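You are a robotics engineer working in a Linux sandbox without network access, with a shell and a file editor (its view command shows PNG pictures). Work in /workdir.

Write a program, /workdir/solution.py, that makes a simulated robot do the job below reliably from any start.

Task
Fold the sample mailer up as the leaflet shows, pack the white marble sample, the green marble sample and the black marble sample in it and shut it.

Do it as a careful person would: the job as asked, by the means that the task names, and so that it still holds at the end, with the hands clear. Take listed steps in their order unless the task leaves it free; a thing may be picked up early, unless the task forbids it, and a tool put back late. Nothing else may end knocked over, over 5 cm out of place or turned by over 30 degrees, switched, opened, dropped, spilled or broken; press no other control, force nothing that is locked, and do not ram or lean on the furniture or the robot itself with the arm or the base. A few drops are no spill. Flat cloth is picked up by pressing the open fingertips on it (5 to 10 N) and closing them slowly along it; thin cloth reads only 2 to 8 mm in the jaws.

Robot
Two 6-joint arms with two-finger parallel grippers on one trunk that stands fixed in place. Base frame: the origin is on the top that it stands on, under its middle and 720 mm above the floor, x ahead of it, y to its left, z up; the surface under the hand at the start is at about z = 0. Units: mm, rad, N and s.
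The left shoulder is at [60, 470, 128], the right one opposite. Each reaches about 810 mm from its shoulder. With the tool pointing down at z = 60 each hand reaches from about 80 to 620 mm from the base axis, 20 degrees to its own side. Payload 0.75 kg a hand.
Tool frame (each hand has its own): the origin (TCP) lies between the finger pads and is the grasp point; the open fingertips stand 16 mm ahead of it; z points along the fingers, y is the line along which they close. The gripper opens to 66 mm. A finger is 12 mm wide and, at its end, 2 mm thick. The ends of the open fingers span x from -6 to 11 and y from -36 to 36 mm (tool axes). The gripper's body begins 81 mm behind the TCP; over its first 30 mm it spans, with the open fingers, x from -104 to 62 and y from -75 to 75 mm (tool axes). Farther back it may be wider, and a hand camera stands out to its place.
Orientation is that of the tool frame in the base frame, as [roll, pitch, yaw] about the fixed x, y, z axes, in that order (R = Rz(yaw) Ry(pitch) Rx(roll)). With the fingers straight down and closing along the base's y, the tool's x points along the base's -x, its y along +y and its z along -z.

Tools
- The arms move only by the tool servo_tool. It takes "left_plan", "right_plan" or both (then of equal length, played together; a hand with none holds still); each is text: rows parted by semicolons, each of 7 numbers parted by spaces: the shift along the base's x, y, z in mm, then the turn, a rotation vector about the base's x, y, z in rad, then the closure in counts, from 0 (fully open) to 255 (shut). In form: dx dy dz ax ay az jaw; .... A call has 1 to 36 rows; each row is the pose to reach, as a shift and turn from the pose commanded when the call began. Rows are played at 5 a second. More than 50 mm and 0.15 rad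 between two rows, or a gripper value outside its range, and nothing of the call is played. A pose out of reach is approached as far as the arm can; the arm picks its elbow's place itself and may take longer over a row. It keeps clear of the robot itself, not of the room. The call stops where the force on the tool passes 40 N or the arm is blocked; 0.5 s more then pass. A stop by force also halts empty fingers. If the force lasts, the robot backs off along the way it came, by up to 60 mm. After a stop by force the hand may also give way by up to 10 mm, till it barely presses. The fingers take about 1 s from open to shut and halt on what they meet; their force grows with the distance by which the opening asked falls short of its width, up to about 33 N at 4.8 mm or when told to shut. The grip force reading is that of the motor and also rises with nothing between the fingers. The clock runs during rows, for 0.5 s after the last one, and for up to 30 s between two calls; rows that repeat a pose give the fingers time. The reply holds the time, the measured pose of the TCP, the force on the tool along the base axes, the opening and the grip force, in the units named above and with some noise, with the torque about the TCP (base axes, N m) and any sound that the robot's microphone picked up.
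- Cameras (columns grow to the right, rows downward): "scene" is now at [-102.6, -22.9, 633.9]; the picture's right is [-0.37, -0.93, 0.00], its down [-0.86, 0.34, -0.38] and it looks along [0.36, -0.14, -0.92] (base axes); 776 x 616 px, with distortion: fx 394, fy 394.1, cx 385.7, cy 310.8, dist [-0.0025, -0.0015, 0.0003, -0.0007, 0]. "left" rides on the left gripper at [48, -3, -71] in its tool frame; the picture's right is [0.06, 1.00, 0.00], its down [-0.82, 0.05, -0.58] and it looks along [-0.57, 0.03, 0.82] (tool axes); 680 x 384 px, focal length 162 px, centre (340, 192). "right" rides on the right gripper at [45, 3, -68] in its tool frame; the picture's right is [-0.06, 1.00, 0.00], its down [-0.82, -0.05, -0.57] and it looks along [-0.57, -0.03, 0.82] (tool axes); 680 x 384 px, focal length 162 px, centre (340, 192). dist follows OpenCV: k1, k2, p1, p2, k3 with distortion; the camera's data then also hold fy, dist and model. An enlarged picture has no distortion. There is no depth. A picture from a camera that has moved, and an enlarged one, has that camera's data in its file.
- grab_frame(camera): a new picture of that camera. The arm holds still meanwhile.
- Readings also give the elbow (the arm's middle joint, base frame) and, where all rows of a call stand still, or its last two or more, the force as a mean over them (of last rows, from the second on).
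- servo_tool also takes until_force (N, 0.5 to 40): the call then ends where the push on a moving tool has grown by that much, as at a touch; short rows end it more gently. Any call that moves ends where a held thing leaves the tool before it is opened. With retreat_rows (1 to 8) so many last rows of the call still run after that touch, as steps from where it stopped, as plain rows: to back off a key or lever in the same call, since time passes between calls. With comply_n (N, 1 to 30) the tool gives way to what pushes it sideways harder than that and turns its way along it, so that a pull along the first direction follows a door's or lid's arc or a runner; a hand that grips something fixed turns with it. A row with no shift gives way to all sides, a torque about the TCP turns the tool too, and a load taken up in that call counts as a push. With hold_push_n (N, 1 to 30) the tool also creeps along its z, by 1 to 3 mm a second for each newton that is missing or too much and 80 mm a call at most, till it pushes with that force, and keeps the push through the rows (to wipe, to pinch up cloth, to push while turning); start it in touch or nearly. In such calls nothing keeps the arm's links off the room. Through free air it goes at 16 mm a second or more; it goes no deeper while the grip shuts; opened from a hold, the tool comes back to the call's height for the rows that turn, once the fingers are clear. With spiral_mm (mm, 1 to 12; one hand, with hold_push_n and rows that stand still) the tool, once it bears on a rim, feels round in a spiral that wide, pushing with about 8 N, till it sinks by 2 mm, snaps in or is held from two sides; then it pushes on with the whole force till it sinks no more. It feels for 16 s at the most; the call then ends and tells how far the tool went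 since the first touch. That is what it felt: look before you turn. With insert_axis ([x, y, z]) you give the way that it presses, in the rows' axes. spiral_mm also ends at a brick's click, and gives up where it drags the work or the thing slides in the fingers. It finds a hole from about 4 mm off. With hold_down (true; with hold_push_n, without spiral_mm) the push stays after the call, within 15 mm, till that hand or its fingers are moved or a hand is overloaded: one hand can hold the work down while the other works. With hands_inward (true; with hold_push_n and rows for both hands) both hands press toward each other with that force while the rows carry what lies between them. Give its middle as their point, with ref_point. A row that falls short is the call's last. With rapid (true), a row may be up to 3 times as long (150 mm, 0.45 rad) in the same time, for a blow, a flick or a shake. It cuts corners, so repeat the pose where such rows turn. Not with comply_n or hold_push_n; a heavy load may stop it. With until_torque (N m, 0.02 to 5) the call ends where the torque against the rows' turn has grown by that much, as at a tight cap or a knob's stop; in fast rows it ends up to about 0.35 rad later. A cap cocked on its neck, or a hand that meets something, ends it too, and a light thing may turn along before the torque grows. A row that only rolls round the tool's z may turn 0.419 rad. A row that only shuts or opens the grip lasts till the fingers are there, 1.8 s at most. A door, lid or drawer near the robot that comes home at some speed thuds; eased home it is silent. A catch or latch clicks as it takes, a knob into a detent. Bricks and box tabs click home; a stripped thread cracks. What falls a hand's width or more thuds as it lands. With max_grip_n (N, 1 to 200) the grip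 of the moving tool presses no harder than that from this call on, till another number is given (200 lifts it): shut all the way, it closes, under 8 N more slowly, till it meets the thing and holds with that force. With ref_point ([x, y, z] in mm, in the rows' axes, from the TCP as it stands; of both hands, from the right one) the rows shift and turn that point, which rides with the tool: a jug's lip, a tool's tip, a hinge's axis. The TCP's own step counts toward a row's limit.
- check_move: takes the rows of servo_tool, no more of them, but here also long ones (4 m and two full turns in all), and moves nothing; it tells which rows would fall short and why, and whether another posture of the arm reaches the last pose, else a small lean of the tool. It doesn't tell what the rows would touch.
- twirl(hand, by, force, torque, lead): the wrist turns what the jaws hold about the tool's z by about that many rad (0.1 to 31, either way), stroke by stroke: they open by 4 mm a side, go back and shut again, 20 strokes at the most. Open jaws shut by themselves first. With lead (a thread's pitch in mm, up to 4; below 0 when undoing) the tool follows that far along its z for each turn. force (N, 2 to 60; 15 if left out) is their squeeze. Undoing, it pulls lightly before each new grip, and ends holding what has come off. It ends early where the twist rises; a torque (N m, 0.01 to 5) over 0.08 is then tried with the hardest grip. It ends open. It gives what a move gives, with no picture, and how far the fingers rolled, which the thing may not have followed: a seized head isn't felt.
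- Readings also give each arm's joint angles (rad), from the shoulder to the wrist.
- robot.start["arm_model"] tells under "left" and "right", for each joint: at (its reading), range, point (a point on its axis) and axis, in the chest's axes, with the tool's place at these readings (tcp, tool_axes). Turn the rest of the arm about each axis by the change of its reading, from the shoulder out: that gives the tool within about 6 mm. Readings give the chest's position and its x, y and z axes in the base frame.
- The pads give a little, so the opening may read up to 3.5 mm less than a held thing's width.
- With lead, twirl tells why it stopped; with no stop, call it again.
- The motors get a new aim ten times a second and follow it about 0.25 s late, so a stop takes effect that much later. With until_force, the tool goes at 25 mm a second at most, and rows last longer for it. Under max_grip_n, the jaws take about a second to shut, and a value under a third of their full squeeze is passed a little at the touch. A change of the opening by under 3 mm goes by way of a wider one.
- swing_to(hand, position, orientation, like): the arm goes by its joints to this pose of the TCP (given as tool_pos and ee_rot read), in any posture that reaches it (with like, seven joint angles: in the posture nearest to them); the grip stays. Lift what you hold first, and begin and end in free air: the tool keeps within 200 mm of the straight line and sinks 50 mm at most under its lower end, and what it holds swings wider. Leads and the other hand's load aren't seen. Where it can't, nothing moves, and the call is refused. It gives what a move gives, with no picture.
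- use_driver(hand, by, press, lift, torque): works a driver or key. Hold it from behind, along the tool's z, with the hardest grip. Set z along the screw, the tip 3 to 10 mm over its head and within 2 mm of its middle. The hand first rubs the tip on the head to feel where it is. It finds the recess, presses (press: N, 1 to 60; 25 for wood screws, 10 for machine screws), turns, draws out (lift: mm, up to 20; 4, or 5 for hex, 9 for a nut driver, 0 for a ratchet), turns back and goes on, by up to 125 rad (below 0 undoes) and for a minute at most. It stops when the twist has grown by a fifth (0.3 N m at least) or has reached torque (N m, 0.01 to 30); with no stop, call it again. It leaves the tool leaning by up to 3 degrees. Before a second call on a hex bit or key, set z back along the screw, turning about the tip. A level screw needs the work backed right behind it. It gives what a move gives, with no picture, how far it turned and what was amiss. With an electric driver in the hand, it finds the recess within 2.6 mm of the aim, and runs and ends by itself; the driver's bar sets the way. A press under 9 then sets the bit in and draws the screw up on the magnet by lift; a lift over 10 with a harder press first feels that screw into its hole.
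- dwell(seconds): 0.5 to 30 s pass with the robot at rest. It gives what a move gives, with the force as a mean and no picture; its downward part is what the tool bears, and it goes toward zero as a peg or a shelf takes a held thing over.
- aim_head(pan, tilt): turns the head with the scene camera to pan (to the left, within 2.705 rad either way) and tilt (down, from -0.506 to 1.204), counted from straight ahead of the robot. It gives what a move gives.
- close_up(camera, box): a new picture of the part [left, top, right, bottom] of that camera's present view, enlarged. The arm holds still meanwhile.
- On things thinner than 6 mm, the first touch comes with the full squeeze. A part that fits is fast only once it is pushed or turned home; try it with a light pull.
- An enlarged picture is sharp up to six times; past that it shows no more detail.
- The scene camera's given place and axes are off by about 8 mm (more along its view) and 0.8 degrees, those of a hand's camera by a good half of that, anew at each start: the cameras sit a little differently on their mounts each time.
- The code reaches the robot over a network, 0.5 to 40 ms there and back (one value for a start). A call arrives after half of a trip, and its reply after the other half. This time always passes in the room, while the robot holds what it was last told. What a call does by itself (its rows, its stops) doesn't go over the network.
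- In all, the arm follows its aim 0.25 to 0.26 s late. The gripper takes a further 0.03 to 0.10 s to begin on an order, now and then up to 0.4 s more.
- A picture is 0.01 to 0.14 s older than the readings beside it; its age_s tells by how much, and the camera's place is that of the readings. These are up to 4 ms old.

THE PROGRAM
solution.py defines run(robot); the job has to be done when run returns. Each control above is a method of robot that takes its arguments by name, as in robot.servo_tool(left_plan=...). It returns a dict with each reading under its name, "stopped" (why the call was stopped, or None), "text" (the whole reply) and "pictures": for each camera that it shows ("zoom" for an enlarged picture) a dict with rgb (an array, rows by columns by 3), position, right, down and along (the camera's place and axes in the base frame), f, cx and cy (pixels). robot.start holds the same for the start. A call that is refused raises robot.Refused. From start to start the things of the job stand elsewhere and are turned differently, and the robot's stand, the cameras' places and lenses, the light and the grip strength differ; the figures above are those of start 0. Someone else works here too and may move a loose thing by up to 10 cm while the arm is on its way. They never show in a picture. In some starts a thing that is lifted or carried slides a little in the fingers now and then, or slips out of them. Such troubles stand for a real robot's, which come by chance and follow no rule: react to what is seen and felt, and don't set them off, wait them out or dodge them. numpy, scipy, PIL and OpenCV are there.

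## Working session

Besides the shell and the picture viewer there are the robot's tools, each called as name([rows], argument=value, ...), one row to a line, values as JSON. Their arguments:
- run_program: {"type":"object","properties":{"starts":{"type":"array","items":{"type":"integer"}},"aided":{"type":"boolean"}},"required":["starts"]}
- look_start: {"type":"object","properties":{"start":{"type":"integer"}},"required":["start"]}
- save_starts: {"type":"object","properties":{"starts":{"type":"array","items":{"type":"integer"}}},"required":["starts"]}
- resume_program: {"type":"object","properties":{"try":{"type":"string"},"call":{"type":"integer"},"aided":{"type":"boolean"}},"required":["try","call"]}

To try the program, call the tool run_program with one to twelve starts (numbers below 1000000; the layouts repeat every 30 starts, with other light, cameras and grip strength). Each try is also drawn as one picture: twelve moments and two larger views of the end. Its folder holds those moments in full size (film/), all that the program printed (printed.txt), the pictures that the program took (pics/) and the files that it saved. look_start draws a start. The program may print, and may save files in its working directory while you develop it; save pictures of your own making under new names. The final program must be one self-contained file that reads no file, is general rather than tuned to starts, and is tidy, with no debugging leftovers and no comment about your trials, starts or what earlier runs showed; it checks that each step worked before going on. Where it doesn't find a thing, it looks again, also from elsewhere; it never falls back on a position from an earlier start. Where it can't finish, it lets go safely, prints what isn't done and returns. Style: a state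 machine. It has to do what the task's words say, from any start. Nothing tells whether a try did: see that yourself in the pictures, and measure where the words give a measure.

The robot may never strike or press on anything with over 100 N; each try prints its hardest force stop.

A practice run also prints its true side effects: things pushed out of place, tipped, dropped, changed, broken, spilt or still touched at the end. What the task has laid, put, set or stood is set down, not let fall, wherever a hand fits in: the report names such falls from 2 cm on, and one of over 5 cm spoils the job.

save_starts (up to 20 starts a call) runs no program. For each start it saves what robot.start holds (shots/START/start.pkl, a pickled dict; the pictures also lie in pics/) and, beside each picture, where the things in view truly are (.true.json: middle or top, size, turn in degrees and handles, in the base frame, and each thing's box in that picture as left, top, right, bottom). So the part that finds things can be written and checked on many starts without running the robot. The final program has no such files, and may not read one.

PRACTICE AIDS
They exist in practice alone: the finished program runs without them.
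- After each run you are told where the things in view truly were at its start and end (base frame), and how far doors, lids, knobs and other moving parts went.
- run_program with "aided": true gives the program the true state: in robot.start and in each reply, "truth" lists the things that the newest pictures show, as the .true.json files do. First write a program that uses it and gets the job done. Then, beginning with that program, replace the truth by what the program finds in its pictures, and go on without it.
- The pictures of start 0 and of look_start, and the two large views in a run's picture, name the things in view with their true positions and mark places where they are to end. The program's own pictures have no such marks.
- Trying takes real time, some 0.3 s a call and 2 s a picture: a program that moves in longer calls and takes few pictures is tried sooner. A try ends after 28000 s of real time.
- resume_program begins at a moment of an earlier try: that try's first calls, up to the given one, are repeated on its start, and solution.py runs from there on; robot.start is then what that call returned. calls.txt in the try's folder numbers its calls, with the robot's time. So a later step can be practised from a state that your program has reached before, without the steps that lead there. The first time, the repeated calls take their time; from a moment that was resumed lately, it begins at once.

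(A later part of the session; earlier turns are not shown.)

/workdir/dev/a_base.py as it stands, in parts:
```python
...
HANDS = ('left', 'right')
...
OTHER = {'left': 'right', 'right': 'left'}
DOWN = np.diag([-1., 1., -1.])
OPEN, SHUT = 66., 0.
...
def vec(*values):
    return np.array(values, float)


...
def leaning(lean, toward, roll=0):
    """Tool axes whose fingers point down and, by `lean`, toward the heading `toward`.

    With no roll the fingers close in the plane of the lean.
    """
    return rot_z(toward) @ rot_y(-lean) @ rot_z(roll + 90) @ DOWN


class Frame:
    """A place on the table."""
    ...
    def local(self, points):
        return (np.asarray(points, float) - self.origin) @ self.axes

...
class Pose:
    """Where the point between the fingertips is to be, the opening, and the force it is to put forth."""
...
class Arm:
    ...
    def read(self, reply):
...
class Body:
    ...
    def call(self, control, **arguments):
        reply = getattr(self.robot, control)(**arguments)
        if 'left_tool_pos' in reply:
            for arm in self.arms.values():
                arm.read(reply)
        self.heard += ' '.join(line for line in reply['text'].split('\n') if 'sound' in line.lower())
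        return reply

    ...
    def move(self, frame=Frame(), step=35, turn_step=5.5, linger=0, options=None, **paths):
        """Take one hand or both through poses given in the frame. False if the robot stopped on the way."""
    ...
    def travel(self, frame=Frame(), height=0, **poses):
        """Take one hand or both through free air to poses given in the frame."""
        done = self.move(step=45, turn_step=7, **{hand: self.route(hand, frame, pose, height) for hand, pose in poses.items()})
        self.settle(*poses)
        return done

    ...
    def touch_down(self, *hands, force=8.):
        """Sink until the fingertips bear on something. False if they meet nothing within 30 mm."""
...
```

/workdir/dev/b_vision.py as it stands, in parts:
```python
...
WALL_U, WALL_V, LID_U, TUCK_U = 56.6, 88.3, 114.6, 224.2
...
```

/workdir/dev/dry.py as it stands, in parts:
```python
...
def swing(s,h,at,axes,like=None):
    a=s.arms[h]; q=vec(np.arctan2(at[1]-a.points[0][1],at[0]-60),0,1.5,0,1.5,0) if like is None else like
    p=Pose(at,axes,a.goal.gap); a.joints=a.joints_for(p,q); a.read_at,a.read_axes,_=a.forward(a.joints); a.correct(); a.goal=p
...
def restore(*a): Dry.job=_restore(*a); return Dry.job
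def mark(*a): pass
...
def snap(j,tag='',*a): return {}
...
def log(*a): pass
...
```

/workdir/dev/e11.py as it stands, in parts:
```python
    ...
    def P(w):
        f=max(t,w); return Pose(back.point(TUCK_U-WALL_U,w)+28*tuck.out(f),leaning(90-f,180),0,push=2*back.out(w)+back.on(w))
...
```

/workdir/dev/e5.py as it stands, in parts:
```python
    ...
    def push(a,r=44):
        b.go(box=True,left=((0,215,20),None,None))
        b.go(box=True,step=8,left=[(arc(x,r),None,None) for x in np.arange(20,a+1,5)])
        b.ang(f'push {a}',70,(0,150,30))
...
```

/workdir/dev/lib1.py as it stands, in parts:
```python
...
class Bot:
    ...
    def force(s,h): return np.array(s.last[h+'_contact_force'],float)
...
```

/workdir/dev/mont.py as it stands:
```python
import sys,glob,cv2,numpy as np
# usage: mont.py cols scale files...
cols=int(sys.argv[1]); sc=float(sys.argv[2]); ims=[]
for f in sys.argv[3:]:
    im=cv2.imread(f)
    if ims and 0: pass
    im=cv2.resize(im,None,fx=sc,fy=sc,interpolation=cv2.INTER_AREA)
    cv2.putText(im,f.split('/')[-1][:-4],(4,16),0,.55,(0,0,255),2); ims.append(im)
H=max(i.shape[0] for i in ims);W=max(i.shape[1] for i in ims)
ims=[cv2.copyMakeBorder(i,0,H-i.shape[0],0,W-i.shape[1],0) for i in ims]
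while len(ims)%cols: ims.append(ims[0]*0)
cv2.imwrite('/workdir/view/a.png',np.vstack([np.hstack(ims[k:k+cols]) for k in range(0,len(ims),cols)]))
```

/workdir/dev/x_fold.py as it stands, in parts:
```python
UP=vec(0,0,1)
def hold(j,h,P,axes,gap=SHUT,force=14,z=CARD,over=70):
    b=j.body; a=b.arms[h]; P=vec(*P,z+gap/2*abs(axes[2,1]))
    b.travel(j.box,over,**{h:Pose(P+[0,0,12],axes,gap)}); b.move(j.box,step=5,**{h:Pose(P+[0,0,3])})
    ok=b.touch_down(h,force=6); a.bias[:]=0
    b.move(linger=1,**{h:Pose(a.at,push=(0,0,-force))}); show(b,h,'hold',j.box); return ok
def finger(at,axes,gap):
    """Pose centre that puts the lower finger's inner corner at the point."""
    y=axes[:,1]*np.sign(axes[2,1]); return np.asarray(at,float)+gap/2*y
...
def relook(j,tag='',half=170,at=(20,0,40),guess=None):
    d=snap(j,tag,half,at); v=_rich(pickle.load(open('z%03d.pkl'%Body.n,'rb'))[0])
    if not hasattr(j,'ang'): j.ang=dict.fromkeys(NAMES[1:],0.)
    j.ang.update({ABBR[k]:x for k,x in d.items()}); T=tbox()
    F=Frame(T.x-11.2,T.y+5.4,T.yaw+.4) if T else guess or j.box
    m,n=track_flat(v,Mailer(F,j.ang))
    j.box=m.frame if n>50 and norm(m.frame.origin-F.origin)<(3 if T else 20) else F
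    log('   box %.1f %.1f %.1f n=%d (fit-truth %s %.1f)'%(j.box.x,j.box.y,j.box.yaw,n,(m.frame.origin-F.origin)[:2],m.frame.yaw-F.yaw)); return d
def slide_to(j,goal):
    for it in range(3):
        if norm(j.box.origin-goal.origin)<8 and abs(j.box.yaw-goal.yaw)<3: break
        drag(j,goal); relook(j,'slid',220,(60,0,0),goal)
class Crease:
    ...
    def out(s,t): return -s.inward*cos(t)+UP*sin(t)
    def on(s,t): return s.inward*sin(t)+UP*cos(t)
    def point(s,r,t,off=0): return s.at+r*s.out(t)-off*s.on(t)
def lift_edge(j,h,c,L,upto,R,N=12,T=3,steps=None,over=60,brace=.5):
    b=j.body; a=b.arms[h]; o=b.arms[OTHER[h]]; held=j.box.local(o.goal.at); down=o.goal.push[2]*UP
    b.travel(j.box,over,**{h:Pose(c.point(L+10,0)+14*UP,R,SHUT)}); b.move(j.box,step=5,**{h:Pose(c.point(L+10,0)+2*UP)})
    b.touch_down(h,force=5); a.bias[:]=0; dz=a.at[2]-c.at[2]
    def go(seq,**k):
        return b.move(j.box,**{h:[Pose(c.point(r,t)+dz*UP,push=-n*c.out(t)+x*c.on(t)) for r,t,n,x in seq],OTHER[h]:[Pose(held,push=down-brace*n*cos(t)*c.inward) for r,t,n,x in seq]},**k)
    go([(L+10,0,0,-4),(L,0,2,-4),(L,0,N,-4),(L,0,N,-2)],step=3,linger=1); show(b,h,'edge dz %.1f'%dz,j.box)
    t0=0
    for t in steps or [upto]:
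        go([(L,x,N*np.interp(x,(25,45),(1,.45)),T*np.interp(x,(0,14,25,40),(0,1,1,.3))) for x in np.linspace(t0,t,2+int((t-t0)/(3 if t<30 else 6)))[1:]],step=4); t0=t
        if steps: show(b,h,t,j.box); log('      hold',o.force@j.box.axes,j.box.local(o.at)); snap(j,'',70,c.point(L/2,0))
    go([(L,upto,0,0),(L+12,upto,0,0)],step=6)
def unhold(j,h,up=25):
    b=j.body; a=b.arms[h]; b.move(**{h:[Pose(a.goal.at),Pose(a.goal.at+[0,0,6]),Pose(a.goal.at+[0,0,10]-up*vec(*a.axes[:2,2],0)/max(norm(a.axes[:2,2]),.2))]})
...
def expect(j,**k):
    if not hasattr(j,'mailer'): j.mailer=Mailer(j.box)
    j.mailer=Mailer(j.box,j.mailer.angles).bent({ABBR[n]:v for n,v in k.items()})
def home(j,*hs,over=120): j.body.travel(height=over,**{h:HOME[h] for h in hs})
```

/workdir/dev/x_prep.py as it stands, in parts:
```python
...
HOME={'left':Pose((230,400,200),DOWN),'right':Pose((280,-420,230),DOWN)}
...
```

resume_program(try="021_start29", call=201, aided=true)

```text
start 29: the program crashed; ended at 331 s after 25 calls; force stops 0; side effects: none; picture: runs/027_start29/film.png
truly, at the start (base frame, mm): sample mailer middle [56.0, -273.0, 2.0], turned -98.0 degrees; marble sample middle [264.0, -22.0, 8.0], turned -92.0 degrees; sample mailer inside top [60.0, -274.0, 3.0], turned -98.0 degrees; marble sample middle [400.0, -10.0, 8.0], turned -176.0 degrees; marble sample middle [221.0, 112.0, 8.0], turned -149.0 degrees; tumbler barrel middle [415.0, 425.0, 50.0], turned -90.0 degrees; thumb nut middle [395.0, 315.0, 8.0], turned 90.0 degrees; barrel lid middle [295.0, 315.0, 13.0], turned -90.0 degrees; tumbler frame middle [365.0, 663.0, 48.0], turned -90.0 degrees; leaflet middle [628.0, 640.0, 133.0], turned -90.0 degrees; sample mailer tuck flap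 middle [303.0, -308.0, 2.0], turned to -0.0 degrees (shut 90.0, open 0.0); leaflet middle [510.0, -277.0, 133.0], turned -85.0 degrees; sample mailer right lid wing middle [211.0, -394.0, 2.0], turned to 0.0 degrees (shut 90.0, open 0.0); sample mailer lid middle [223.0, -297.0, 2.0], turned to -0.0 degrees (shut 90.0, open 0.0); sample mailer right back ear middle [124.0, -394.0, 2.0], turned to 0.0 degrees (shut 90.0, open 0.0); sample mailer back wall middle [140.0, -285.0, 2.0], turned to -0.0 degrees (shut 90.0, open 0.0)
truly, at the end (base frame, mm): sample mailer middle [187.0, -22.0, 2.0], turned -51.0 degrees; marble sample middle [93.0, 268.0, 8.0], turned -91.0 degrees; sample mailer inside top [190.0, -20.0, 3.0], turned -51.0 degrees; marble sample middle [152.0, 277.0, 8.0], turned 90.0 degrees; marble sample middle [33.0, 275.0, 8.0], turned 90.0 degrees; sample mailer lid middle [319.0, 84.0, 2.0], turned to 0.0 degrees (shut 90.0, open 0.0); sample mailer right lid wing middle [381.0, 9.0, 2.0], turned to 0.4 degrees (shut 90.0, open 0.0); sample mailer back wall middle [254.0, 32.0, 2.0], turned to -0.1 degrees (shut 90.0, open 0.0); sample mailer right back ear middle [322.0, -55.0, 2.0], turned to 0.4 degrees (shut 90.0, open 0.0); sample mailer tuck flap middle [381.0, 135.0, 5.0], turned to 8.7 degrees (shut 90.0, open 0.0); sample mailer left lid wing middle [258.0, 161.0, 2.0], turned to 0.2 degrees (shut 90.0, open 0.0); thumb nut middle [395.0, 315.0, 8.0], turned 90.0 degrees; sample mailer right outer wall middle [261.0, -114.0, 2.0], turned to 0.1 degrees (shut 90.0, open 0.0); sample mailer left back ear middle [183.0, 116.0, 2.0], turned to 0.2 degrees (shut 90.0, open 0.0); sample mailer right wall top middle [282.0, -139.0, 2.0], turned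 to -0.2 degrees (shut 90.0, open 0.0); sample mailer right inner wall middle [302.0, -163.0, 2.0], turned to 0.2 degrees (shut 90.0, open 0.0)
truly, parts that move: sample mailer tuck flap turns from 90 (shut) to 0 (open) degrees: -0 at the start, -0 to 23.2 on the way, 8.7 at the end; sample mailer right lid wing turns from 90 (shut) to 0 (open) degrees: 0 at the start, 0 to 0.4 on the way, 0.4 at the end; sample mailer lid turns from 90 (shut) to 0 (open) degrees: -0 at the start, -0 to 0.1 on the way, 0 at the end; sample mailer right back ear turns from 90 (shut) to 0 (open) degrees: 0 at the start, 0 to 0.4 on the way, 0.4 at the end; sample mailer back wall turns from 90 (shut) to 0 (open) degrees: -0 at the start, -0.1 to -0 on the way, -0.1 at the end; sample mailer left lid wing turns from 90 (shut) to 0 (open) degrees: 0.2 at the start, 0.2 to 0.2 on the way, 0.2 at the end; sample mailer left back ear turns from 90 (shut) to 0 (open) degrees: 0.2 at the start, 0.2 to 0.2 on the way, 0.2 at the end; sample mailer right inner wall turns from 90 (shut) to 0 (open) degrees: 0.2 at the start, 0.2 to 0.2 on the way, 0.2 at the end
Traceback (most recent call last):
  File "solution.py", line 860, in run
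    expect(j,tf=40); b.move(j.box,left=Pose((300,0,70))); unhold(j,'right'); d=snap(j,'tuck',200,(60,0,40)); t=d.get('tf',40); assert t>20; mark(j,'tuck')
                                                                                                                                      ^^^^
AssertionError
```

```bash
cd /workdir; dev/L 60 160
```

```text
/workdir/runs/027_start29
#210 hold r aim [160.1 -20.7   3.8] err [-0.8 -0.9 -0.6] F [ 8.8  4.2 14.9] gap 0.0
#214 edge dz 3.0 l aim [275.3  -0.    4.5] err [ 0.9  1.6 -0.2] F [15.3  0.1 -1.2] gap 0.3
#215 12 l aim [274.2  -0.   15.1] err [ 0.7  1.8 -0.4] F [14.3  1.8 -2.6] gap 0.3
#215       hold [-14.8  -3.1  29.1] [159.1 -21.6   3.1]
#216  [(187.0, -23.0, 2.0, 39.0, 0)] tf=12
#217 24 l aim [270.9  -0.   25.3] err [ 0.8  1.6 -0.8] F [15.  -2.7  0.3] gap 0.3
#217       hold [-13.3  -3.7  29.3] [159.1 -21.6   3.1]
#218  [(187.0, -23.0, 2.0, 39.0, 0)] tf=23
#219 50 l aim [257.    0.   43.6] err [-16.8   2.   -4.6] F [ 1.2 -3.9 -1.3] gap 0.3
#219       hold [-8.1 -4.7 31. ] [159.  -21.7   3. ]
#220  [(187.0, -23.0, 2.0, 39.0, 0)] tf=9
#221 80 l aim [233.1   0.   54.8] err [-4.   3.6 -9. ] F [ 1.7 -3.6 -1.3] gap 0.3
#221       hold [-3.2 -3.4 28.7] [159.  -21.7   3. ]
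#222  [(187.0, -23.0, 2.0, 39.0, 0)] tf=9
#226 tuck [(187.0, -22.0, 2.0, 39.0, 0)] tf=9
  File "solution.py", line 860, in run
    expect(j,tf=40); b.move(j.box,left=Pose((300,0,70))); unhold(j,'right'); d=snap(j,'tuck',200,(60,0,40)); t=d.get('tf',40); assert t>20; mark(j,'tuck')
                                                                                                                                      ^^^^
AssertionError
```

```bash
cd /workdir; tail -n 12 runs/027*/calls.txt | cut -c1-700; python3 - <<'EOF'
import pickle,numpy as np
np.set_printoptions(precision=1,suppress=True,linewidth=200)
f=open('/workdir/runs/027_start29/loads.pkl','rb')
while 1:
    try: d=pickle.load(f)
    except EOFError: break
    if d['h']=='left' and d['n']>=213: print(d['n'],d['head'],(d['qc']-d['q'])*1e3,d['push'],d['F'],d['err'])
EOF
```

```text
215 319.1 s servo_tool
216 319.1 s close_up
217 320.8 s servo_tool
218 320.8 s close_up
219 323.4 s servo_tool
220 323.4 s close_up
221 326.5 s servo_tool
222 326.5 s close_up
223 327.9 s servo_tool
224 328.9 s servo_tool
225 330.7 s servo_tool
226 330.8 s close_up
213 [ 1. -1.  1. -1. -1. -1.] [  4.9 -20.2   3.6 -14.1  -2.1  -4.7] [ 0.  0. -5.] [ 5.7 -3.6  4.2] [0.6 0.3 1. ]
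214 [ 1. -1.  1.  1. -1.  1.] [ 83.7 -23.3   5.2  38.9  11.4   5.3] [-9.3 -7.6 -2. ] [11.7  9.8 -1.2] [-0.4  1.8 -0.2]
215 [ 1. -1. -1.  1.  1.  1.] [ 86.5 -31.3  -9.4  43.   13.9   8.5] [-9.5 -7.8  0. ] [ 9.9 10.5 -2.6] [-0.6  1.8 -0.4]
217 [ 1. -1.  1.  1.  1.  1.] [ 87.2 -26.7   4.8  33.7  14.7   5.1] [-9.4 -7.8 -2.1] [13.3  7.5  0.3] [-0.4  1.8 -0.8]
219 [ 1. -1.  1.  1.  1.  1.] [ -1.9 -34.4  -0.2   6.6   1.9   6.8] [-3.2 -2.6 -3.6] [ 3.4 -2.3 -1.3] [-14.2  -9.1  -4.6]
221 [ 1. -1.  1.  1. -1.  1.] [  6.3 -34.3  -1.9   6.9   2.3   9.6] [-1.4 -1.2 -5.2] [ 3.6 -1.7 -1.3] [-5.4  0.3 -9. ]
223 [-1. -1. -1. -1.  1.  1.] [ -4.3 -32.6 -21.2   0.7   5.5   7.8] [0. 0. 0.] [ 0.3 -0.7 -1.5] [-1.1  0.6 -0.7]
224 [-1.  1. -1. -1.  1. -1.] [  0.4  -5.6 -14.2   5.5   0.7  -7.7] [0. 0. 0.] [-4.   0.9  0.4] [1.2 2.7 0.6]
225 [-1.  1. -1. -1.  1. -1.] [  0.2  -7.5 -10.4   6.5  -2.5  -8.2] [0. 0. 0.] [-3.4  2.5  0.1] [1.4 2.7 0.7]
```

```bash
cd /workdir; python3 - <<'EOF'
s=open('dev/x_fold.py').read()
s=s.replace("N*np.interp(x,(25,45),(1,.45))","N*np.interp(x,(30,60),(1,.6))").replace("snap(j,'',70,c.point(L/2,0))","snap(j,'',40,c.point(L/2,0))")
open('dev/x_fold.py','w').write(s)
EOF
cat > dev/e13.py <<'EOF'
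def run(robot):
    j=restore(robot,'021','A'); b=j.body; expect(j); h='left'
    for k in HANDS: b.swing(k,HOME[k].at,DOWN)
    hold(j,'right',(160,-20),leaning(35,45,180),force=18)
    lift_edge(j,h,Crease((TUCK_U,0),180),51.1,50,leaning(45,180),steps=[18,22,26,30,35,42,50])
    b.move(j.box,left=Pose((300,0,70))); unhold(j,'right'); snap(j,'tuck',200,(60,0,40)); home(j,'left','right')
    hold(j,'left',(10,30),leaning(30,-120,0),force=18)
    lift_edge(j,'right',Crease((-WALL_U,-50),0),58.2,60,leaning(45,15,180),steps=[60])
    b.move(j.box,right=Pose((-130,-60,90))); unhold(j,'left'); snap(j,'front',200,(60,0,40))
EOF
dev/mk.sh a_base.py b_vision.py c_model.py dbg.py x_prep.py x_fold.py e13.py; python3 dev/dry.py | grep -v fing:tuck
```

```text
   r [-125.  -50.   15.] q456 [-1.7  0.5  3.9] j6 lim -0.86
   r [-125.  -50.    3.] q456 [-1.8  0.5  4. ] j6 lim -0.97
   r [-115.  -50.    3.] q456 [-1.8  0.5  4. ] j6 lim -0.97
   r [-86. -50.  54.] q456 [-1.4  0.4  3.5] j6 lim -0.95
   r [-92. -50.  64.] q456 [-1.3  0.5  3.4] j6 lim -0.42
   r [-130.  -60.   90.] q456 [-1.1  0.6  3.2] j6 lim -0.21
```

```bash
cd /workdir; sed -i 's/leaning(45,15,180)/leaning(45,0,0)/' dev/e13.py; dev/mk.sh a_base.py b_vision.py c_model.py dbg.py x_prep.py x_fold.py e13.py; python3 dev/dry.py | grep -v fing:tuck
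```

```text
(no output)
```

resume_program(try="021_start29", call=201, aided=true)

```text
start 29: the program ran to its end; ended at 365 s after 53 calls; force stops 0; side effects: none; picture: runs/028_start29/film.png
truly, at the start (base frame, mm): sample mailer middle [56.0, -273.0, 2.0], turned -98.0 degrees; marble sample middle [264.0, -22.0, 8.0], turned -92.0 degrees; sample mailer inside top [60.0, -274.0, 3.0], turned -98.0 degrees; marble sample middle [400.0, -10.0, 8.0], turned -176.0 degrees; marble sample middle [221.0, 112.0, 8.0], turned -149.0 degrees; tumbler barrel middle [415.0, 425.0, 50.0], turned -90.0 degrees; thumb nut middle [395.0, 315.0, 8.0], turned 90.0 degrees; barrel lid middle [295.0, 315.0, 13.0], turned -90.0 degrees; tumbler frame middle [365.0, 663.0, 48.0], turned -90.0 degrees; leaflet middle [628.0, 640.0, 133.0], turned -90.0 degrees; sample mailer tuck flap middle [303.0, -308.0, 2.0], turned to -0.0 degrees (shut 90.0, open 0.0); leaflet middle [510.0, -277.0, 133.0], turned -85.0 degrees; sample mailer right lid wing middle [211.0, -394.0, 2.0], turned to 0.0 degrees (shut 90.0, open 0.0); sample mailer lid middle [223.0, -297.0, 2.0], turned to -0.0 degrees (shut 90.0, open 0.0); sample mailer right back ear middle [124.0, -394.0, 2.0], turned to 0.0 degrees (shut 90.0, open 0.0); sample mailer back wall middle [140.0, -285.0, 2.0], turned to -0.0 degrees (shut 90.0, open 0.0)
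truly, at the end (base frame, mm): sample mailer middle [191.0, -22.0, 2.0], turned -48.0 degrees; marble sample middle [93.0, 268.0, 8.0], turned -91.0 degrees; sample mailer inside top [194.0, -20.0, 3.0], turned -48.0 degrees; marble sample middle [152.0, 277.0, 8.0], turned 90.0 degrees; marble sample middle [33.0, 275.0, 8.0], turned 90.0 degrees; sample mailer left outer wall middle [113.0, 66.0, 2.0], turned to 0.2 degrees (shut 90.0, open 0.0); sample mailer left back ear middle [181.0, 116.0, 2.0], turned to 0.3 degrees (shut 90.0, open 0.0); sample mailer back wall middle [255.0, 35.0, 2.0], turned to 0.0 degrees (shut 90.0, open 0.0); sample mailer left wall top middle [91.0, 90.0, 2.0], turned to -0.0 degrees (shut 90.0, open 0.0); sample mailer left front ear middle [55.0, 4.0, 3.0], turned to 0.7 degrees (shut 90.0, open 0.0); sample mailer front wall middle [127.0, -79.0, 3.0], turned to 2.2 degrees (shut 90.0, open 0.0); sample mailer left inner wall middle [70.0, 114.0, 2.0], turned to 0.1 degrees (shut 90.0, open 0.0); sample mailer right front ear middle [201.0, -160.0, 3.0], turned to 0.2 degrees (shut 90.0, open 0.0); sample mailer left lid wing middle [253.0, 164.0, 2.0], turned to 0.2 degrees (shut 90.0, open 0.0); sample mailer lid middle [318.0, 90.0, 2.0], turned to -0.1 degrees (shut 90.0, open 0.0); sample mailer right outer wall middle [269.0, -110.0, 2.0], turned to 0.3 degrees (shut 90.0, open 0.0)
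truly, parts that move: sample mailer tuck flap turns from 90 (shut) to 0 (open) degrees: -0 at the start, -0 to 43.2 on the way, 16.8 at the end; sample mailer right lid wing turns from 90 (shut) to 0 (open) degrees: 0 at the start, 0 to 0.4 on the way, 0.4 at the end; sample mailer lid turns from 90 (shut) to 0 (open) degrees: -0 at the start, -0.1 to 0.1 on the way, -0.1 at the end; sample mailer right back ear turns from 90 (shut) to 0 (open) degrees: 0 at the start, 0 to 0.4 on the way, 0.4 at the end; sample mailer back wall turns from 90 (shut) to 0 (open) degrees: -0 at the start, -0.1 to -0 on the way, 0 at the end; sample mailer left lid wing turns from 90 (shut) to 0 (open) degrees: 0.2 at the start, 0.2 to 0.2 on the way, 0.2 at the end; sample mailer left back ear turns from 90 (shut) to 0 (open) degrees: 0.2 at the start, 0.2 to 0.3 on the way, 0.3 at the end; sample mailer right inner wall turns from 90 (shut) to 0 (open) degrees: 0.2 at the start, 0.2 to 0.2 on the way, 0.2 at the end
```

```bash
cd /workdir; dev/L 60 160 | grep -v "   hold"; python3 dev/mont.py 4 .5 $(ls runs/028*/z*.png | head -8)
```

```text
/workdir/runs/028_start29
#210 hold r aim [160.1 -20.7   3.8] err [-0.8 -0.9 -0.6] F [ 8.8  4.2 14.9] gap 0.0
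#214 edge dz 3.0 l aim [275.3  -0.    4.5] err [ 0.9  1.6 -0.2] F [15.3  0.1 -1.2] gap 0.3
#215 18 l aim [272.8   0.   20.3] err [ 1.2  1.9 -2.4] F [14.3  1.5 -2.4] gap 0.3
#216  [(187.0, -23.0, 2.0, 39.0, 0)] tf=15
#217 22 l aim [271.6  -0.   23.6] err [ 1.2  1.6 -1.8] F [13.6  1.5 -1. ] gap 0.3
#218  [(187.0, -23.0, 2.0, 39.0, 0)] tf=20
#219 26 l aim [270.1   0.   26.9] err [ 1.6  1.8 -2.3] F [13.9 -0.2 -0.5] gap 0.3
#220  [(187.0, -23.0, 2.0, 39.0, 0)] tf=23
#221 30 l aim [268.5   0.   30. ] err [ 1.7  1.7 -2.5] F [13.6 -0.1  0.1] gap 0.3
#222  [(187.0, -23.0, 2.0, 39.0, 0)] tf=27
#223 35 l aim [266.1   0.   33.8] err [ 3.4  1.8 -4.6] F [14.1 -3.2  0.9] gap 0.3
#224  [(187.0, -23.0, 2.0, 39.0, 0)] tf=29
#225 42 l aim [262.2   0.   38.7] err [ 3.6  2.2 -3.5] F [11.1 -6.2  1.8] gap 0.3
#226  [(187.0, -23.0, 2.0, 39.0, 0)] tf=37
#227 50 l aim [257.    0.   43.6] err [ 5.1  2.1 -3.9] F [10.  -6.6  1.4] gap 0.3
#228  [(187.0, -23.0, 2.0, 39.0, 0)] tf=43
#232 tuck [(187.0, -22.0, 2.0, 39.0, 0)] tf=17
#240 hold l aim [ 9.3 29.5  3.7] err [-0.2  0.1 -0.1] F [-1.9 -2.1 24.9] gap 0.3
#248 edge dz -1.1 r aim [-114.8  -50.     0.4] err [-1.   3.   0.6] F [-22.5  -5.8  10.6] gap 0.0
#249 60 r aim [-85.7 -50.   50.8] err [ 0.7 -7.8 -7.9] F [-1.1 -0.5 -1.4] gap 0.0
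#250  [(191.0, -22.0, 2.0, 42.0, 0)] fw=2 lfe=1
#254 front [(191.0, -22.0, 2.0, 42.0, 0)] fw=2 lfe=1
```

View /workdir/view/a.png

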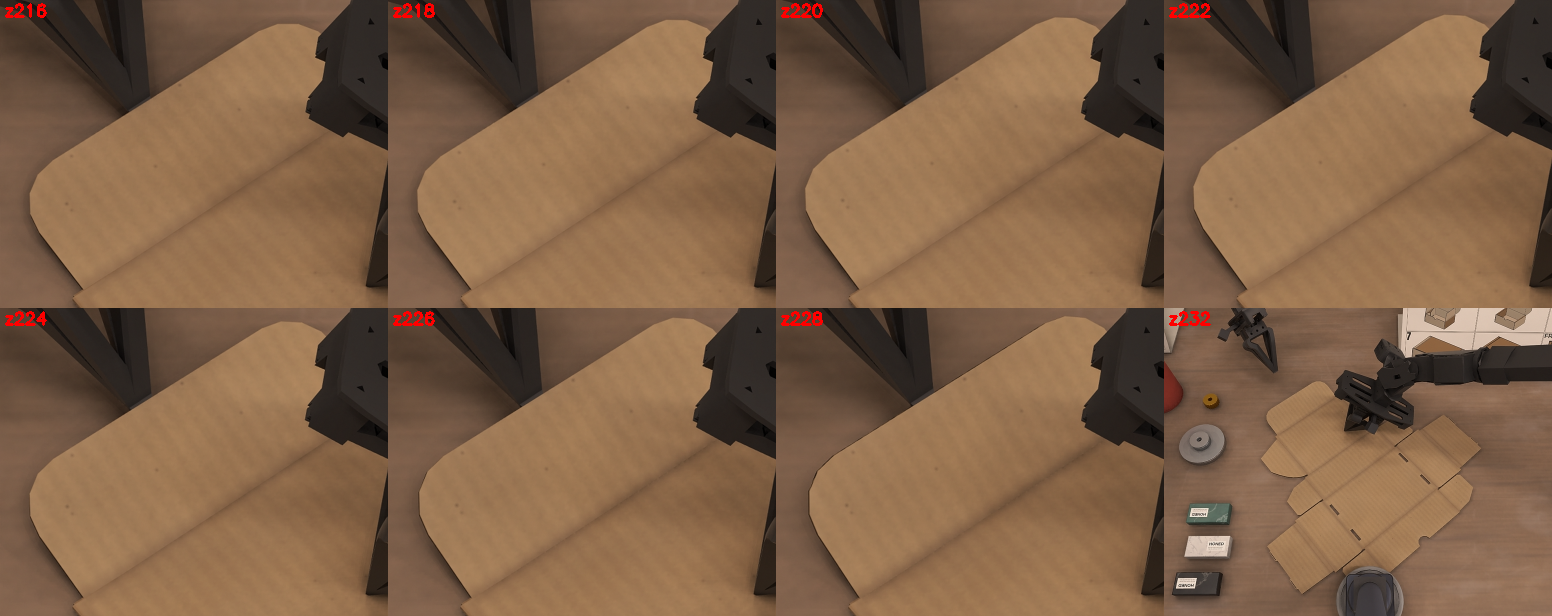

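```bash
cd /workdir; python3 - <<'EOF'
s=open('dev/x_fold.py').read()
a=s.index('def lift_edge'); b=s.index('def unhold')
s=s[:a]+'''class Worker:
    """One hand's lower fingertip on arcs about a crease, while the other hand holds the blank."""
    def __init__(s,j,h,c,R,gap=OPEN,brace=.5):
        s.j,s.h,s.c,s.R,s.gap,s.dz,s.brace=j,h,c,R,gap,0,brace; s.a=j.body.arms[h]; s.o=j.body.arms[OTHER[h]]
    def pose(s,r,t,n=0,x=0,off=0): return Pose(finger(s.c.point(r,t,off),s.R,s.gap)+s.dz*UP,s.R,s.gap,push=-n*s.c.out(t)+x*s.c.on(t))
    def go(s,seq,**k):
        j=s.j; P={s.h:[s.pose(*p) for p in seq]}
        if s.brace and s.o.goal.push[2]<0: P[OTHER[s.h]]=[Pose(j.box.local(s.o.goal.at),push=s.o.goal.push[2]*UP-s.brace*p.push*vec(1,1,0)) for p in P[s.h]]
        return j.body.move(j.box,**P,**k)
    def tip(s):
        p=s.j.box.local(s.a.at)-finger(np.zeros(3),s.R,s.gap)-s.dz*UP-s.c.at; x=-p@s.c.inward
        return np.hypot(x,p[2]),np.degrees(np.arctan2(p[2],x))
    def tell(s,tag): log(tag,'r %.1f t %.1f'%s.tip(),'F',s.a.force@s.j.box.axes,'hold',s.o.force@s.j.box.axes,s.j.box.local(s.o.at))
    def land(s,r,over=60):
        b=s.j.body; b.travel(s.j.box,over,**{s.h:s.pose(r,0,off=-14)}); b.move(s.j.box,step=5,**{s.h:s.pose(r,0,off=-2)})
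        b.touch_down(s.h,force=5); s.a.bias[:]=0; s.dz+=s.a.at[2]-s.pose(r,0).at[2]; log('dz %.1f'%s.dz)
    def pry(s,L,N,T,upto=32):
        s.go([(L+10,0,0,-4),(L,0,2,-4),(L,0,N,-4),(L,0,N,-2)],step=3,linger=1); s.tell('edge')
        s.go([(L,t,N,T*min(t/14,1)) for t in np.linspace(0,upto,1+int(upto/2.5))[1:]],step=4); s.tell('pried')
        s.go([(L,upto),(L+10,upto),(L+12,8),(L+10,0,0,-3)],step=8)
    def scoop(s,L,r,upto,T=2):
        s.go([(L+5,0,0,-3),(L-7,0,2,-2)],step=4); s.tell('under')
        s.go([(np.interp(t,(0,40),(L-7,r)),t,2*max(0,1-t/60),T*min(t/14,1)*np.interp(t,(30,60),(1,.4))) for t in np.linspace(0,upto,1+int(upto/6))[1:]],step=6); s.tell('raised')
'''+s[b:]
open('dev/x_fold.py','w').write(s)
EOF
cat > dev/e14.py <<'EOF'
def run(robot):
    j=restore(robot,'021','A'); b=j.body; expect(j)
    for k in HANDS: b.swing(k,HOME[k].at,DOWN)
    hold(j,'left',(45,-30),leaning(35,190,0),force=18)
    w=Worker(j,'right',Crease((-WALL_U,-30),0),leaning(50,0,0)); w.land(68); w.pry(58.2,11,3); snap(j,'',100,(-50,0,0)); w.scoop(58.2,44,90); expect(j,fw=90); d=snap(j,'',100,(-50,0,0)); assert d.get('fw',90)>60
    def back(t0): w.go([(44,t) for t in np.linspace(t0,50,8)],step=12); snap(j,'free',100,(-50,0,0)); b.call('dwell',seconds=5); snap(j,'free 5s',100,(-50,0,0))
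    for top,F,wait in ((120,1,0),(145,1,0),(145,1,5),(155,2,0),(158,4,0),(158,4,5),(158,4,15)):
        w.go([(44,t,0,F*(t==top)) for t in np.linspace(55,top,12)],step=12); w.tell(top)
        if wait: b.call('dwell',seconds=wait)
        snap(j,'held %d'%wait,100,(-50,0,0)); back(top)
    w.go([(80,50)]); unhold(j,'left'); home(j,'left','right'); relook(j,'front',200,(60,0,40)); mark(j,'front')
EOF
dev/mk.sh a_base.py b_vision.py c_model.py dbg.py x_prep.py x_fold.py e14.py; python3 dev/dry.py | grep -v "fing:front -"
```

```text
   l [ 45. -30.   6.] q456 [ 0.7  0.9 -0.1] hand 25
   l [ 45. -30.   6.] q456 [ 0.7  0.9 -0.1] hand 25
   l [ 45. -30.   6.] q456 [ 0.7  0.9 -0.1] hand 24
   l [ 45. -30.   6.] q456 [ 0.7  0.9 -0.1] hand 24
   l [ 45. -30.   6.] q456 [ 0.7  0.9 -0.1] hand 24
   l [ 45. -30.   6.] q456 [ 0.7  0.9 -0.1] hand 24
   l [ 45. -30.   6.] q456 [ 0.7  0.9 -0.1] hand 24
   l [ 45. -30.   6.] q456 [ 0.7  0.9 -0.1] hand 24
```

resume_program(try="021_start29", call=201, aided=true)

```text
start 29: the program crashed; ended at 333 s after 23 calls; force stops 0; side effects: mailer is still touched; mailer front is still touched; mailer left front ear is still touched; picture: runs/029_start29/film.png
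truly, at the start (base frame, mm): sample mailer middle [56.0, -273.0, 2.0], turned -98.0 degrees; marble sample middle [264.0, -22.0, 8.0], turned -92.0 degrees; sample mailer inside top [60.0, -274.0, 3.0], turned -98.0 degrees; marble sample middle [400.0, -10.0, 8.0], turned -176.0 degrees; marble sample middle [221.0, 112.0, 8.0], turned -149.0 degrees; tumbler barrel middle [415.0, 425.0, 50.0], turned -90.0 degrees; thumb nut middle [395.0, 315.0, 8.0], turned 90.0 degrees; barrel lid middle [295.0, 315.0, 13.0], turned -90.0 degrees; tumbler frame middle [365.0, 663.0, 48.0], turned -90.0 degrees; leaflet middle [628.0, 640.0, 133.0], turned -90.0 degrees; sample mailer tuck flap middle [303.0, -308.0, 2.0], turned to -0.0 degrees (shut 90.0, open 0.0); leaflet middle [510.0, -277.0, 133.0], turned -85.0 degrees; sample mailer right lid wing middle [211.0, -394.0, 2.0], turned to 0.0 degrees (shut 90.0, open 0.0); sample mailer lid middle [223.0, -297.0, 2.0], turned to -0.0 degrees (shut 90.0, open 0.0); sample mailer right back ear middle [124.0, -394.0, 2.0], turned to 0.0 degrees (shut 90.0, open 0.0); sample mailer back wall middle [140.0, -285.0, 2.0], turned to -0.0 degrees (shut 90.0, open 0.0)
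truly, at the end (base frame, mm): sample mailer middle [188.0, -19.0, 2.0], turned -50.0 degrees; marble sample middle [93.0, 268.0, 8.0], turned -91.0 degrees; sample mailer inside top [191.0, -17.0, 3.0], turned -50.0 degrees; marble sample middle [152.0, 277.0, 8.0], turned 90.0 degrees; marble sample middle [33.0, 275.0, 8.0], turned 90.0 degrees; sample mailer back wall middle [254.0, 36.0, 2.0], turned to 0.2 degrees (shut 90.0, open 0.0); sample mailer front wall middle [127.0, -70.0, 18.0], turned to 34.7 degrees (shut 90.0, open 0.0); sample mailer right back ear middle [323.0, -50.0, 2.0], turned to 0.4 degrees (shut 90.0, open 0.0); sample mailer right front ear middle [198.0, -154.0, 17.0], turned to 0.1 degrees (shut 90.0, open 0.0); sample mailer right outer wall middle [263.0, -110.0, 2.0], turned to 0.3 degrees (shut 90.0, open 0.0); sample mailer lid middle [319.0, 89.0, 2.0], turned to -0.1 degrees (shut 90.0, open 0.0); sample mailer right wall top middle [284.0, -134.0, 2.0], turned to -0.2 degrees (shut 90.0, open 0.0); sample mailer right lid wing middle [382.0, 14.0, 2.0], turned to 0.3 degrees (shut 90.0, open 0.0); sample mailer left back ear middle [183.0, 119.0, 2.0], turned to 0.2 degrees (shut 90.0, open 0.0); sample mailer left front ear middle [57.0, 14.0, 16.0], turned to -3.4 degrees (shut 90.0, open 0.0); sample mailer left outer wall middle [113.0, 71.0, 2.0], turned to 0.1 degrees (shut 90.0, open 0.0)
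truly, parts that move: sample mailer tuck flap turns from 90 (shut) to 0 (open) degrees: -0 at the start, -0 to -0 on the way, 0 at the end; sample mailer right lid wing turns from 90 (shut) to 0 (open) degrees: 0 at the start, 0 to 0.3 on the way, 0.3 at the end; sample mailer lid turns from 90 (shut) to 0 (open) degrees: -0 at the start, -0.1 to -0 on the way, -0.1 at the end; sample mailer right back ear turns from 90 (shut) to 0 (open) degrees: 0 at the start, 0 to 0.4 on the way, 0.4 at the end; sample mailer back wall turns from 90 (shut) to 0 (open) degrees: -0 at the start, -0 to 0.3 on the way, 0.2 at the end; sample mailer left lid wing turns from 90 (shut) to 0 (open) degrees: 0.2 at the start, 0.2 to 0.2 on the way, 0.2 at the end; sample mailer left back ear turns from 90 (shut) to 0 (open) degrees: 0.2 at the start, 0.2 to 0.2 on the way, 0.2 at the end; sample mailer right inner wall turns from 90 (shut) to 0 (open) degrees: 0.2 at the start, 0.2 to 0.2 on the way, 0.2 at the end
Traceback (most recent call last):
  File "solution.py", line 869, in run
    w=Worker(j,'right',Crease((-WALL_U,-30),0),leaning(50,0,0)); w.land(68); w.pry(58.2,11,3); snap(j,'',100,(-50,0,0)); w.scoop(58.2,44,90); expect(j,fw=90); d=snap(j,'',100,(-50,0,0)); assert d.get('fw',90)>60
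                                                                                                                                                                                                  ^^^^^^^^^^^^^^^^^
AssertionError
```

```bash
cd /workdir; dev/L 60 160 | sed 's/\[(\([0-9.-]*\), \([0-9.-]*\), 2.0, \([0-9.-]*\), 0)\]/@\1,\2,\3/'
```

```text
/workdir/runs/029_start29
#211 hold l aim [ 44.6 -29.6   5.3] err [ 1.3  1.6 -0.4] F [-2.3 -8.1 16.6] gap 0.3
#217 dz -0.8
#218 edge r 56.7 t 0.7 F [-14.3  -2.4   7. ] hold [ 8.2  3.1 26.9] [ 46.2 -27.7   4.7]
#219 pried r 56.8 t 30.2 F [-8.9  1.3 -2.3] hold [ 7.6  2.5 25.7] [ 46.2 -27.8   4.7]
#221  @187.0,-20.0,39.0 fw=8
#222 under r 56.3 t 0.4 F [-7.1 -1.9  6.9] hold [ 2.9  2.7 30.2] [ 46.2 -27.8   4.7]
#223 raised r 34.3 t 32.8 F [-29.6  -9.4  -9.2] hold [ 5.1  7.2 30.5] [ 47.8 -27.4   4.9]
#224  @188.0,-19.0,40.0 fw=35 lfe=-3
  File "solution.py", line 869, in run
    w=Worker(j,'right',Crease((-WALL_U,-30),0),leaning(50,0,0)); w.land(68); w.pry(58.2,11,3); snap(j,'',100,(-50,0,0)); w.scoop(58.2,44,90); expect(j,fw=90); d=snap(j,'',100,(-50,0,0)); assert d.get(
                                                                                                                                                                                                  ^^^^^^
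AssertionError
```

```bash
cd /workdir; ls runs/029*/film; python3 dev/mont.py 2 .9 runs/029*/z224.png $(ls runs/029*/film/* | tail -1)
```

```text
00_299s.png
01_299s.png
02_315s.png
03_315s.png
04_315s.png
05_315s.png
06_333s.png
07_333s.png
08_333s.png
09_333s.png
10_333s.png
11_333s.png
```

View /workdir/view/a.png

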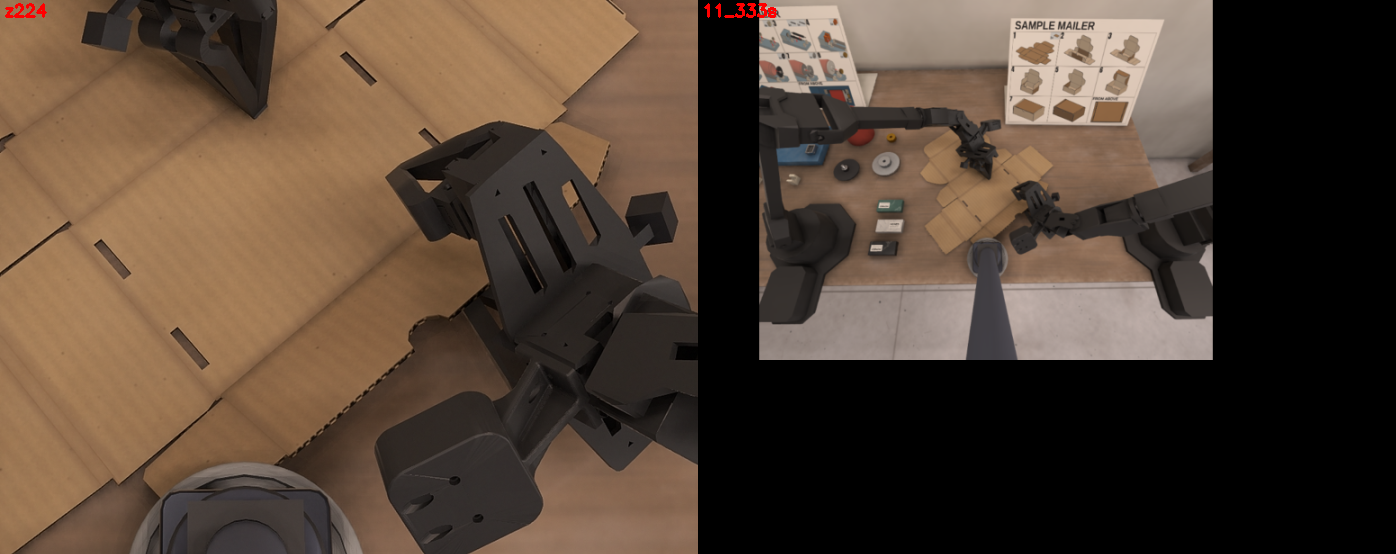

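```bash
cd /workdir; python3 - <<'EOF'
s=open('dev/e14.py').read()
s=s.replace("    hold(j,'left'","    slide_to(j,Frame(205,15,40)); mark(j,'A')\n    hold(j,'left'",1)
open('dev/e14.py','w').write(s)
EOF
cat > dev/L <<'EOF'
#!/bin/bash
d=$(ls -d /workdir/runs/* | tail -1); echo $d; tail -n ${1:-60} $d/log.txt | sed 's/\[(\([0-9.-]*\), \([0-9.-]*\), 2.0, \([0-9.-]*\), 0)\]/@\1,\2,\3/; s/  */ /g; s/\.0,/,/g' | cut -c1-${2:-200}; tail -n 1 $d/printed.txt | cut -c1-200
EOF
dev/mk.sh a_base.py b_vision.py c_model.py dbg.py x_prep.py x_fold.py e14.py
```

```text
(no output)
```

resume_program(try="021_start29", call=201, aided=true)

```text
start 29: the program crashed; ended at 348 s after 33 calls; force stops 0; side effects: mailer is still touched; mailer front is still touched; picture: runs/030_start29/film.png
truly, at the start (base frame, mm): sample mailer middle [56.0, -273.0, 2.0], turned -98.0 degrees; marble sample middle [264.0, -22.0, 8.0], turned -92.0 degrees; sample mailer inside top [60.0, -274.0, 3.0], turned -98.0 degrees; marble sample middle [400.0, -10.0, 8.0], turned -176.0 degrees; marble sample middle [221.0, 112.0, 8.0], turned -149.0 degrees; tumbler barrel middle [415.0, 425.0, 50.0], turned -90.0 degrees; thumb nut middle [395.0, 315.0, 8.0], turned 90.0 degrees; barrel lid middle [295.0, 315.0, 13.0], turned -90.0 degrees; tumbler frame middle [365.0, 663.0, 48.0], turned -90.0 degrees; leaflet middle [628.0, 640.0, 133.0], turned -90.0 degrees; sample mailer tuck flap middle [303.0, -308.0, 2.0], turned to -0.0 degrees (shut 90.0, open 0.0); leaflet middle [510.0, -277.0, 133.0], turned -85.0 degrees; sample mailer right lid wing middle [211.0, -394.0, 2.0], turned to 0.0 degrees (shut 90.0, open 0.0); sample mailer lid middle [223.0,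 -297.0, 2.0], turned to -0.0 degrees (shut 90.0, open 0.0); sample mailer right back ear middle [124.0, -394.0, 2.0], turned to 0.0 degrees (shut 90.0, open 0.0); sample mailer back wall middle [140.0, -285.0, 2.0], turned to -0.0 degrees (shut 90.0, open 0.0)
truly, at the end (base frame, mm): sample mailer middle [213.0, 13.0, 16.0], turned -52.0 degrees; marble sample middle [93.0, 268.0, 8.0], turned -91.0 degrees; sample mailer inside top [217.0, 15.0, 16.0], turned -52.0 degrees; marble sample middle [152.0, 277.0, 8.0], turned 90.0 degrees; marble sample middle [33.0, 275.0, 8.0], turned 90.0 degrees; sample mailer front wall middle [152.0, -35.0, 48.0], turned to 23.7 degrees (shut 90.0, open 0.0); sample mailer back wall middle [280.0, 64.0, 1.0], turned to 14.8 degrees (shut 90.0, open 0.0); sample mailer right back ear middle [346.0, -24.0, 2.0], turned to 0.4 degrees (shut 90.0, open 0.0); sample mailer right front ear middle [220.0, -121.0, 48.0], turned to 0.3 degrees (shut 90.0, open 0.0); sample mailer right outer wall middle [286.0, -80.0, 17.0], turned to 2.5 degrees (shut 90.0, open 0.0); sample mailer lid middle [346.0, 115.0, 2.0], turned to -0.1 degrees (shut 90.0, open 0.0); sample mailer right wall top middle [306.0, -105.0, 18.0], turned to -0.2 degrees (shut 90.0, open 0.0); sample mailer right lid wing middle [407.0, 38.0, 2.0], turned to 0.3 degrees (shut 90.0, open 0.0); sample mailer left front ear middle [86.0, 53.0, 48.0], turned to 0.3 degrees (shut 90.0, open 0.0); sample mailer left back ear middle [211.0, 150.0, 2.0], turned to 0.2 degrees (shut 90.0, open 0.0); sample mailer left outer wall middle [142.0, 106.0, 17.0], turned to 2.3 degrees (shut 90.0, open 0.0)
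truly, parts that move: sample mailer tuck flap turns from 90 (shut) to 0 (open) degrees: -0 at the start, -0 to -0 on the way, 0 at the end; sample mailer right lid wing turns from 90 (shut) to 0 (open) degrees: 0 at the start, 0 to 0.3 on the way, 0.3 at the end; sample mailer lid turns from 90 (shut) to 0 (open) degrees: -0 at the start, -0.1 to -0 on the way, -0.1 at the end; sample mailer right back ear turns from 90 (shut) to 0 (open) degrees: 0 at the start, 0 to 0.4 on the way, 0.4 at the end; sample mailer back wall turns from 90 (shut) to 0 (open) degrees: -0 at the start, -0 to 14.8 on the way, 14.8 at the end; sample mailer left lid wing turns from 90 (shut) to 0 (open) degrees: 0.2 at the start, 0.2 to 0.2 on the way, 0.2 at the end; sample mailer left back ear turns from 90 (shut) to 0 (open) degrees: 0.2 at the start, 0.2 to 0.2 on the way, 0.2 at the end; sample mailer right inner wall turns from 90 (shut) to 0 (open) degrees: 0.2 at the start, 0.2 to 0.2 on the way, 0.2 at the end
Traceback (most recent call last):
  File "solution.py", line 870, in run
    w=Worker(j,'right',Crease((-WALL_U,-30),0),leaning(50,0,0)); w.land(68); w.pry(58.2,11,3); snap(j,'',100,(-50,0,0)); w.scoop(58.2,44,90); expect(j,fw=90); d=snap(j,'',100,(-50,0,0)); assert d.get('fw',90)>60
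                                                                                                                                                                                                  ^^^^^^^^^^^^^^^^^
AssertionError
```

```bash
cd /workdir; dev/L 70 160
```

```text
/workdir/runs/030_start29
#203 grips {'right': (30, 55, 0)}
#209 r[-5.3 -7.3 15.2]
#210 r[-5.6 -8.8 14.9]
#214 slid @212,11,38.0 
#214 box 199.9 16.7 38.3 n=280 (fit-truth [-0.9 0.3] -0.1)
#214 MARK A
#220 hold l aim [ 46.1 -30.2 5.3] err [ 0. -0. -0.3] F [-1.6 -2.7 22.4] gap 0.3
#227 dz -0.9
#228 edge r 58.0 t 0.8 F [-14.3 -3.3 5.7] hold [ 7.1 -3.4 26.5] [ 46.1 -30.3 4.9]
#229 pried r 57.9 t 28.1 F [-11.8 -0.2 -0.9] hold [ 5.6 -4.8 25. ] [ 46.1 -30.2 4.9]
#231 @212,11,38.0 fw=8
#232 under r 56.4 t 0.6 F [-6.5 -1.9 5.4] hold [ 0.2 -2.7 24.7] [ 46.2 -30.1 5. ]
#233 raised r 37.5 t 77.0 F [-8.7 -2.1 -2.2] hold [ 1.9 0.4 29.7] [ 47.4 -30. 8. ]
#234 [(213, 13, 16, 38, 15)] bw=15 fw=24 low=2 row=2
AssertionError
```

```bash
cd /workdir; python3 - <<'EOF'
s=open('dev/e14.py').read()
s=s.replace("    slide_to(j,Frame(205,15,40)); mark(j,'A')\n","").replace("'021','A'","'030','A'").replace("(45,-30),leaning(35,190,0)","(15,-30),leaning(38,190,0)").replace("leaning(50,0,0))","leaning(50,0,0),30)")
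open('dev/e14.py','w').write(s)
EOF
dev/mk.sh a_base.py b_vision.py c_model.py dbg.py x_prep.py x_fold.py e14.py;  python3 dev/dry.py | grep -v "fing:front -" | sort | uniq -c | sort -rn | head
```

```text
      6    l [ 15. -30.   6.] q456 [ 0.8  0.9 -0.3] hand 15
      4    l [ 15. -30.   6.] q456 [ 0.8  0.9 -0.3] hand 21
      2    r [-115.  -30.   15.] q456 [-1.4  0.8  0.8] pole 12
      2    l [ 15. -30.   6.] q456 [ 0.8  0.9 -0.3] hand 16
      1    r [-98. -30.  76.] q456 [-1.2  0.8  0.4] pole 12
      1    r [-98. -30.  15.] q456 [-1.5  0.7  0.7] pole 12
      1    r [-96. -30.  46.] q456 [-1.3  0.7  0.6] pole 12
      1    r [-47. -30.  59.] q456 [-1.3  0.7  0.4] pole 12
      1    r [-208. -392.  230.] q456 [0.1 1.7 0.2] pole 12
      1    r [-115.  -30.   27.] q456 [-1.4  0.8  0.7] pole 12
```

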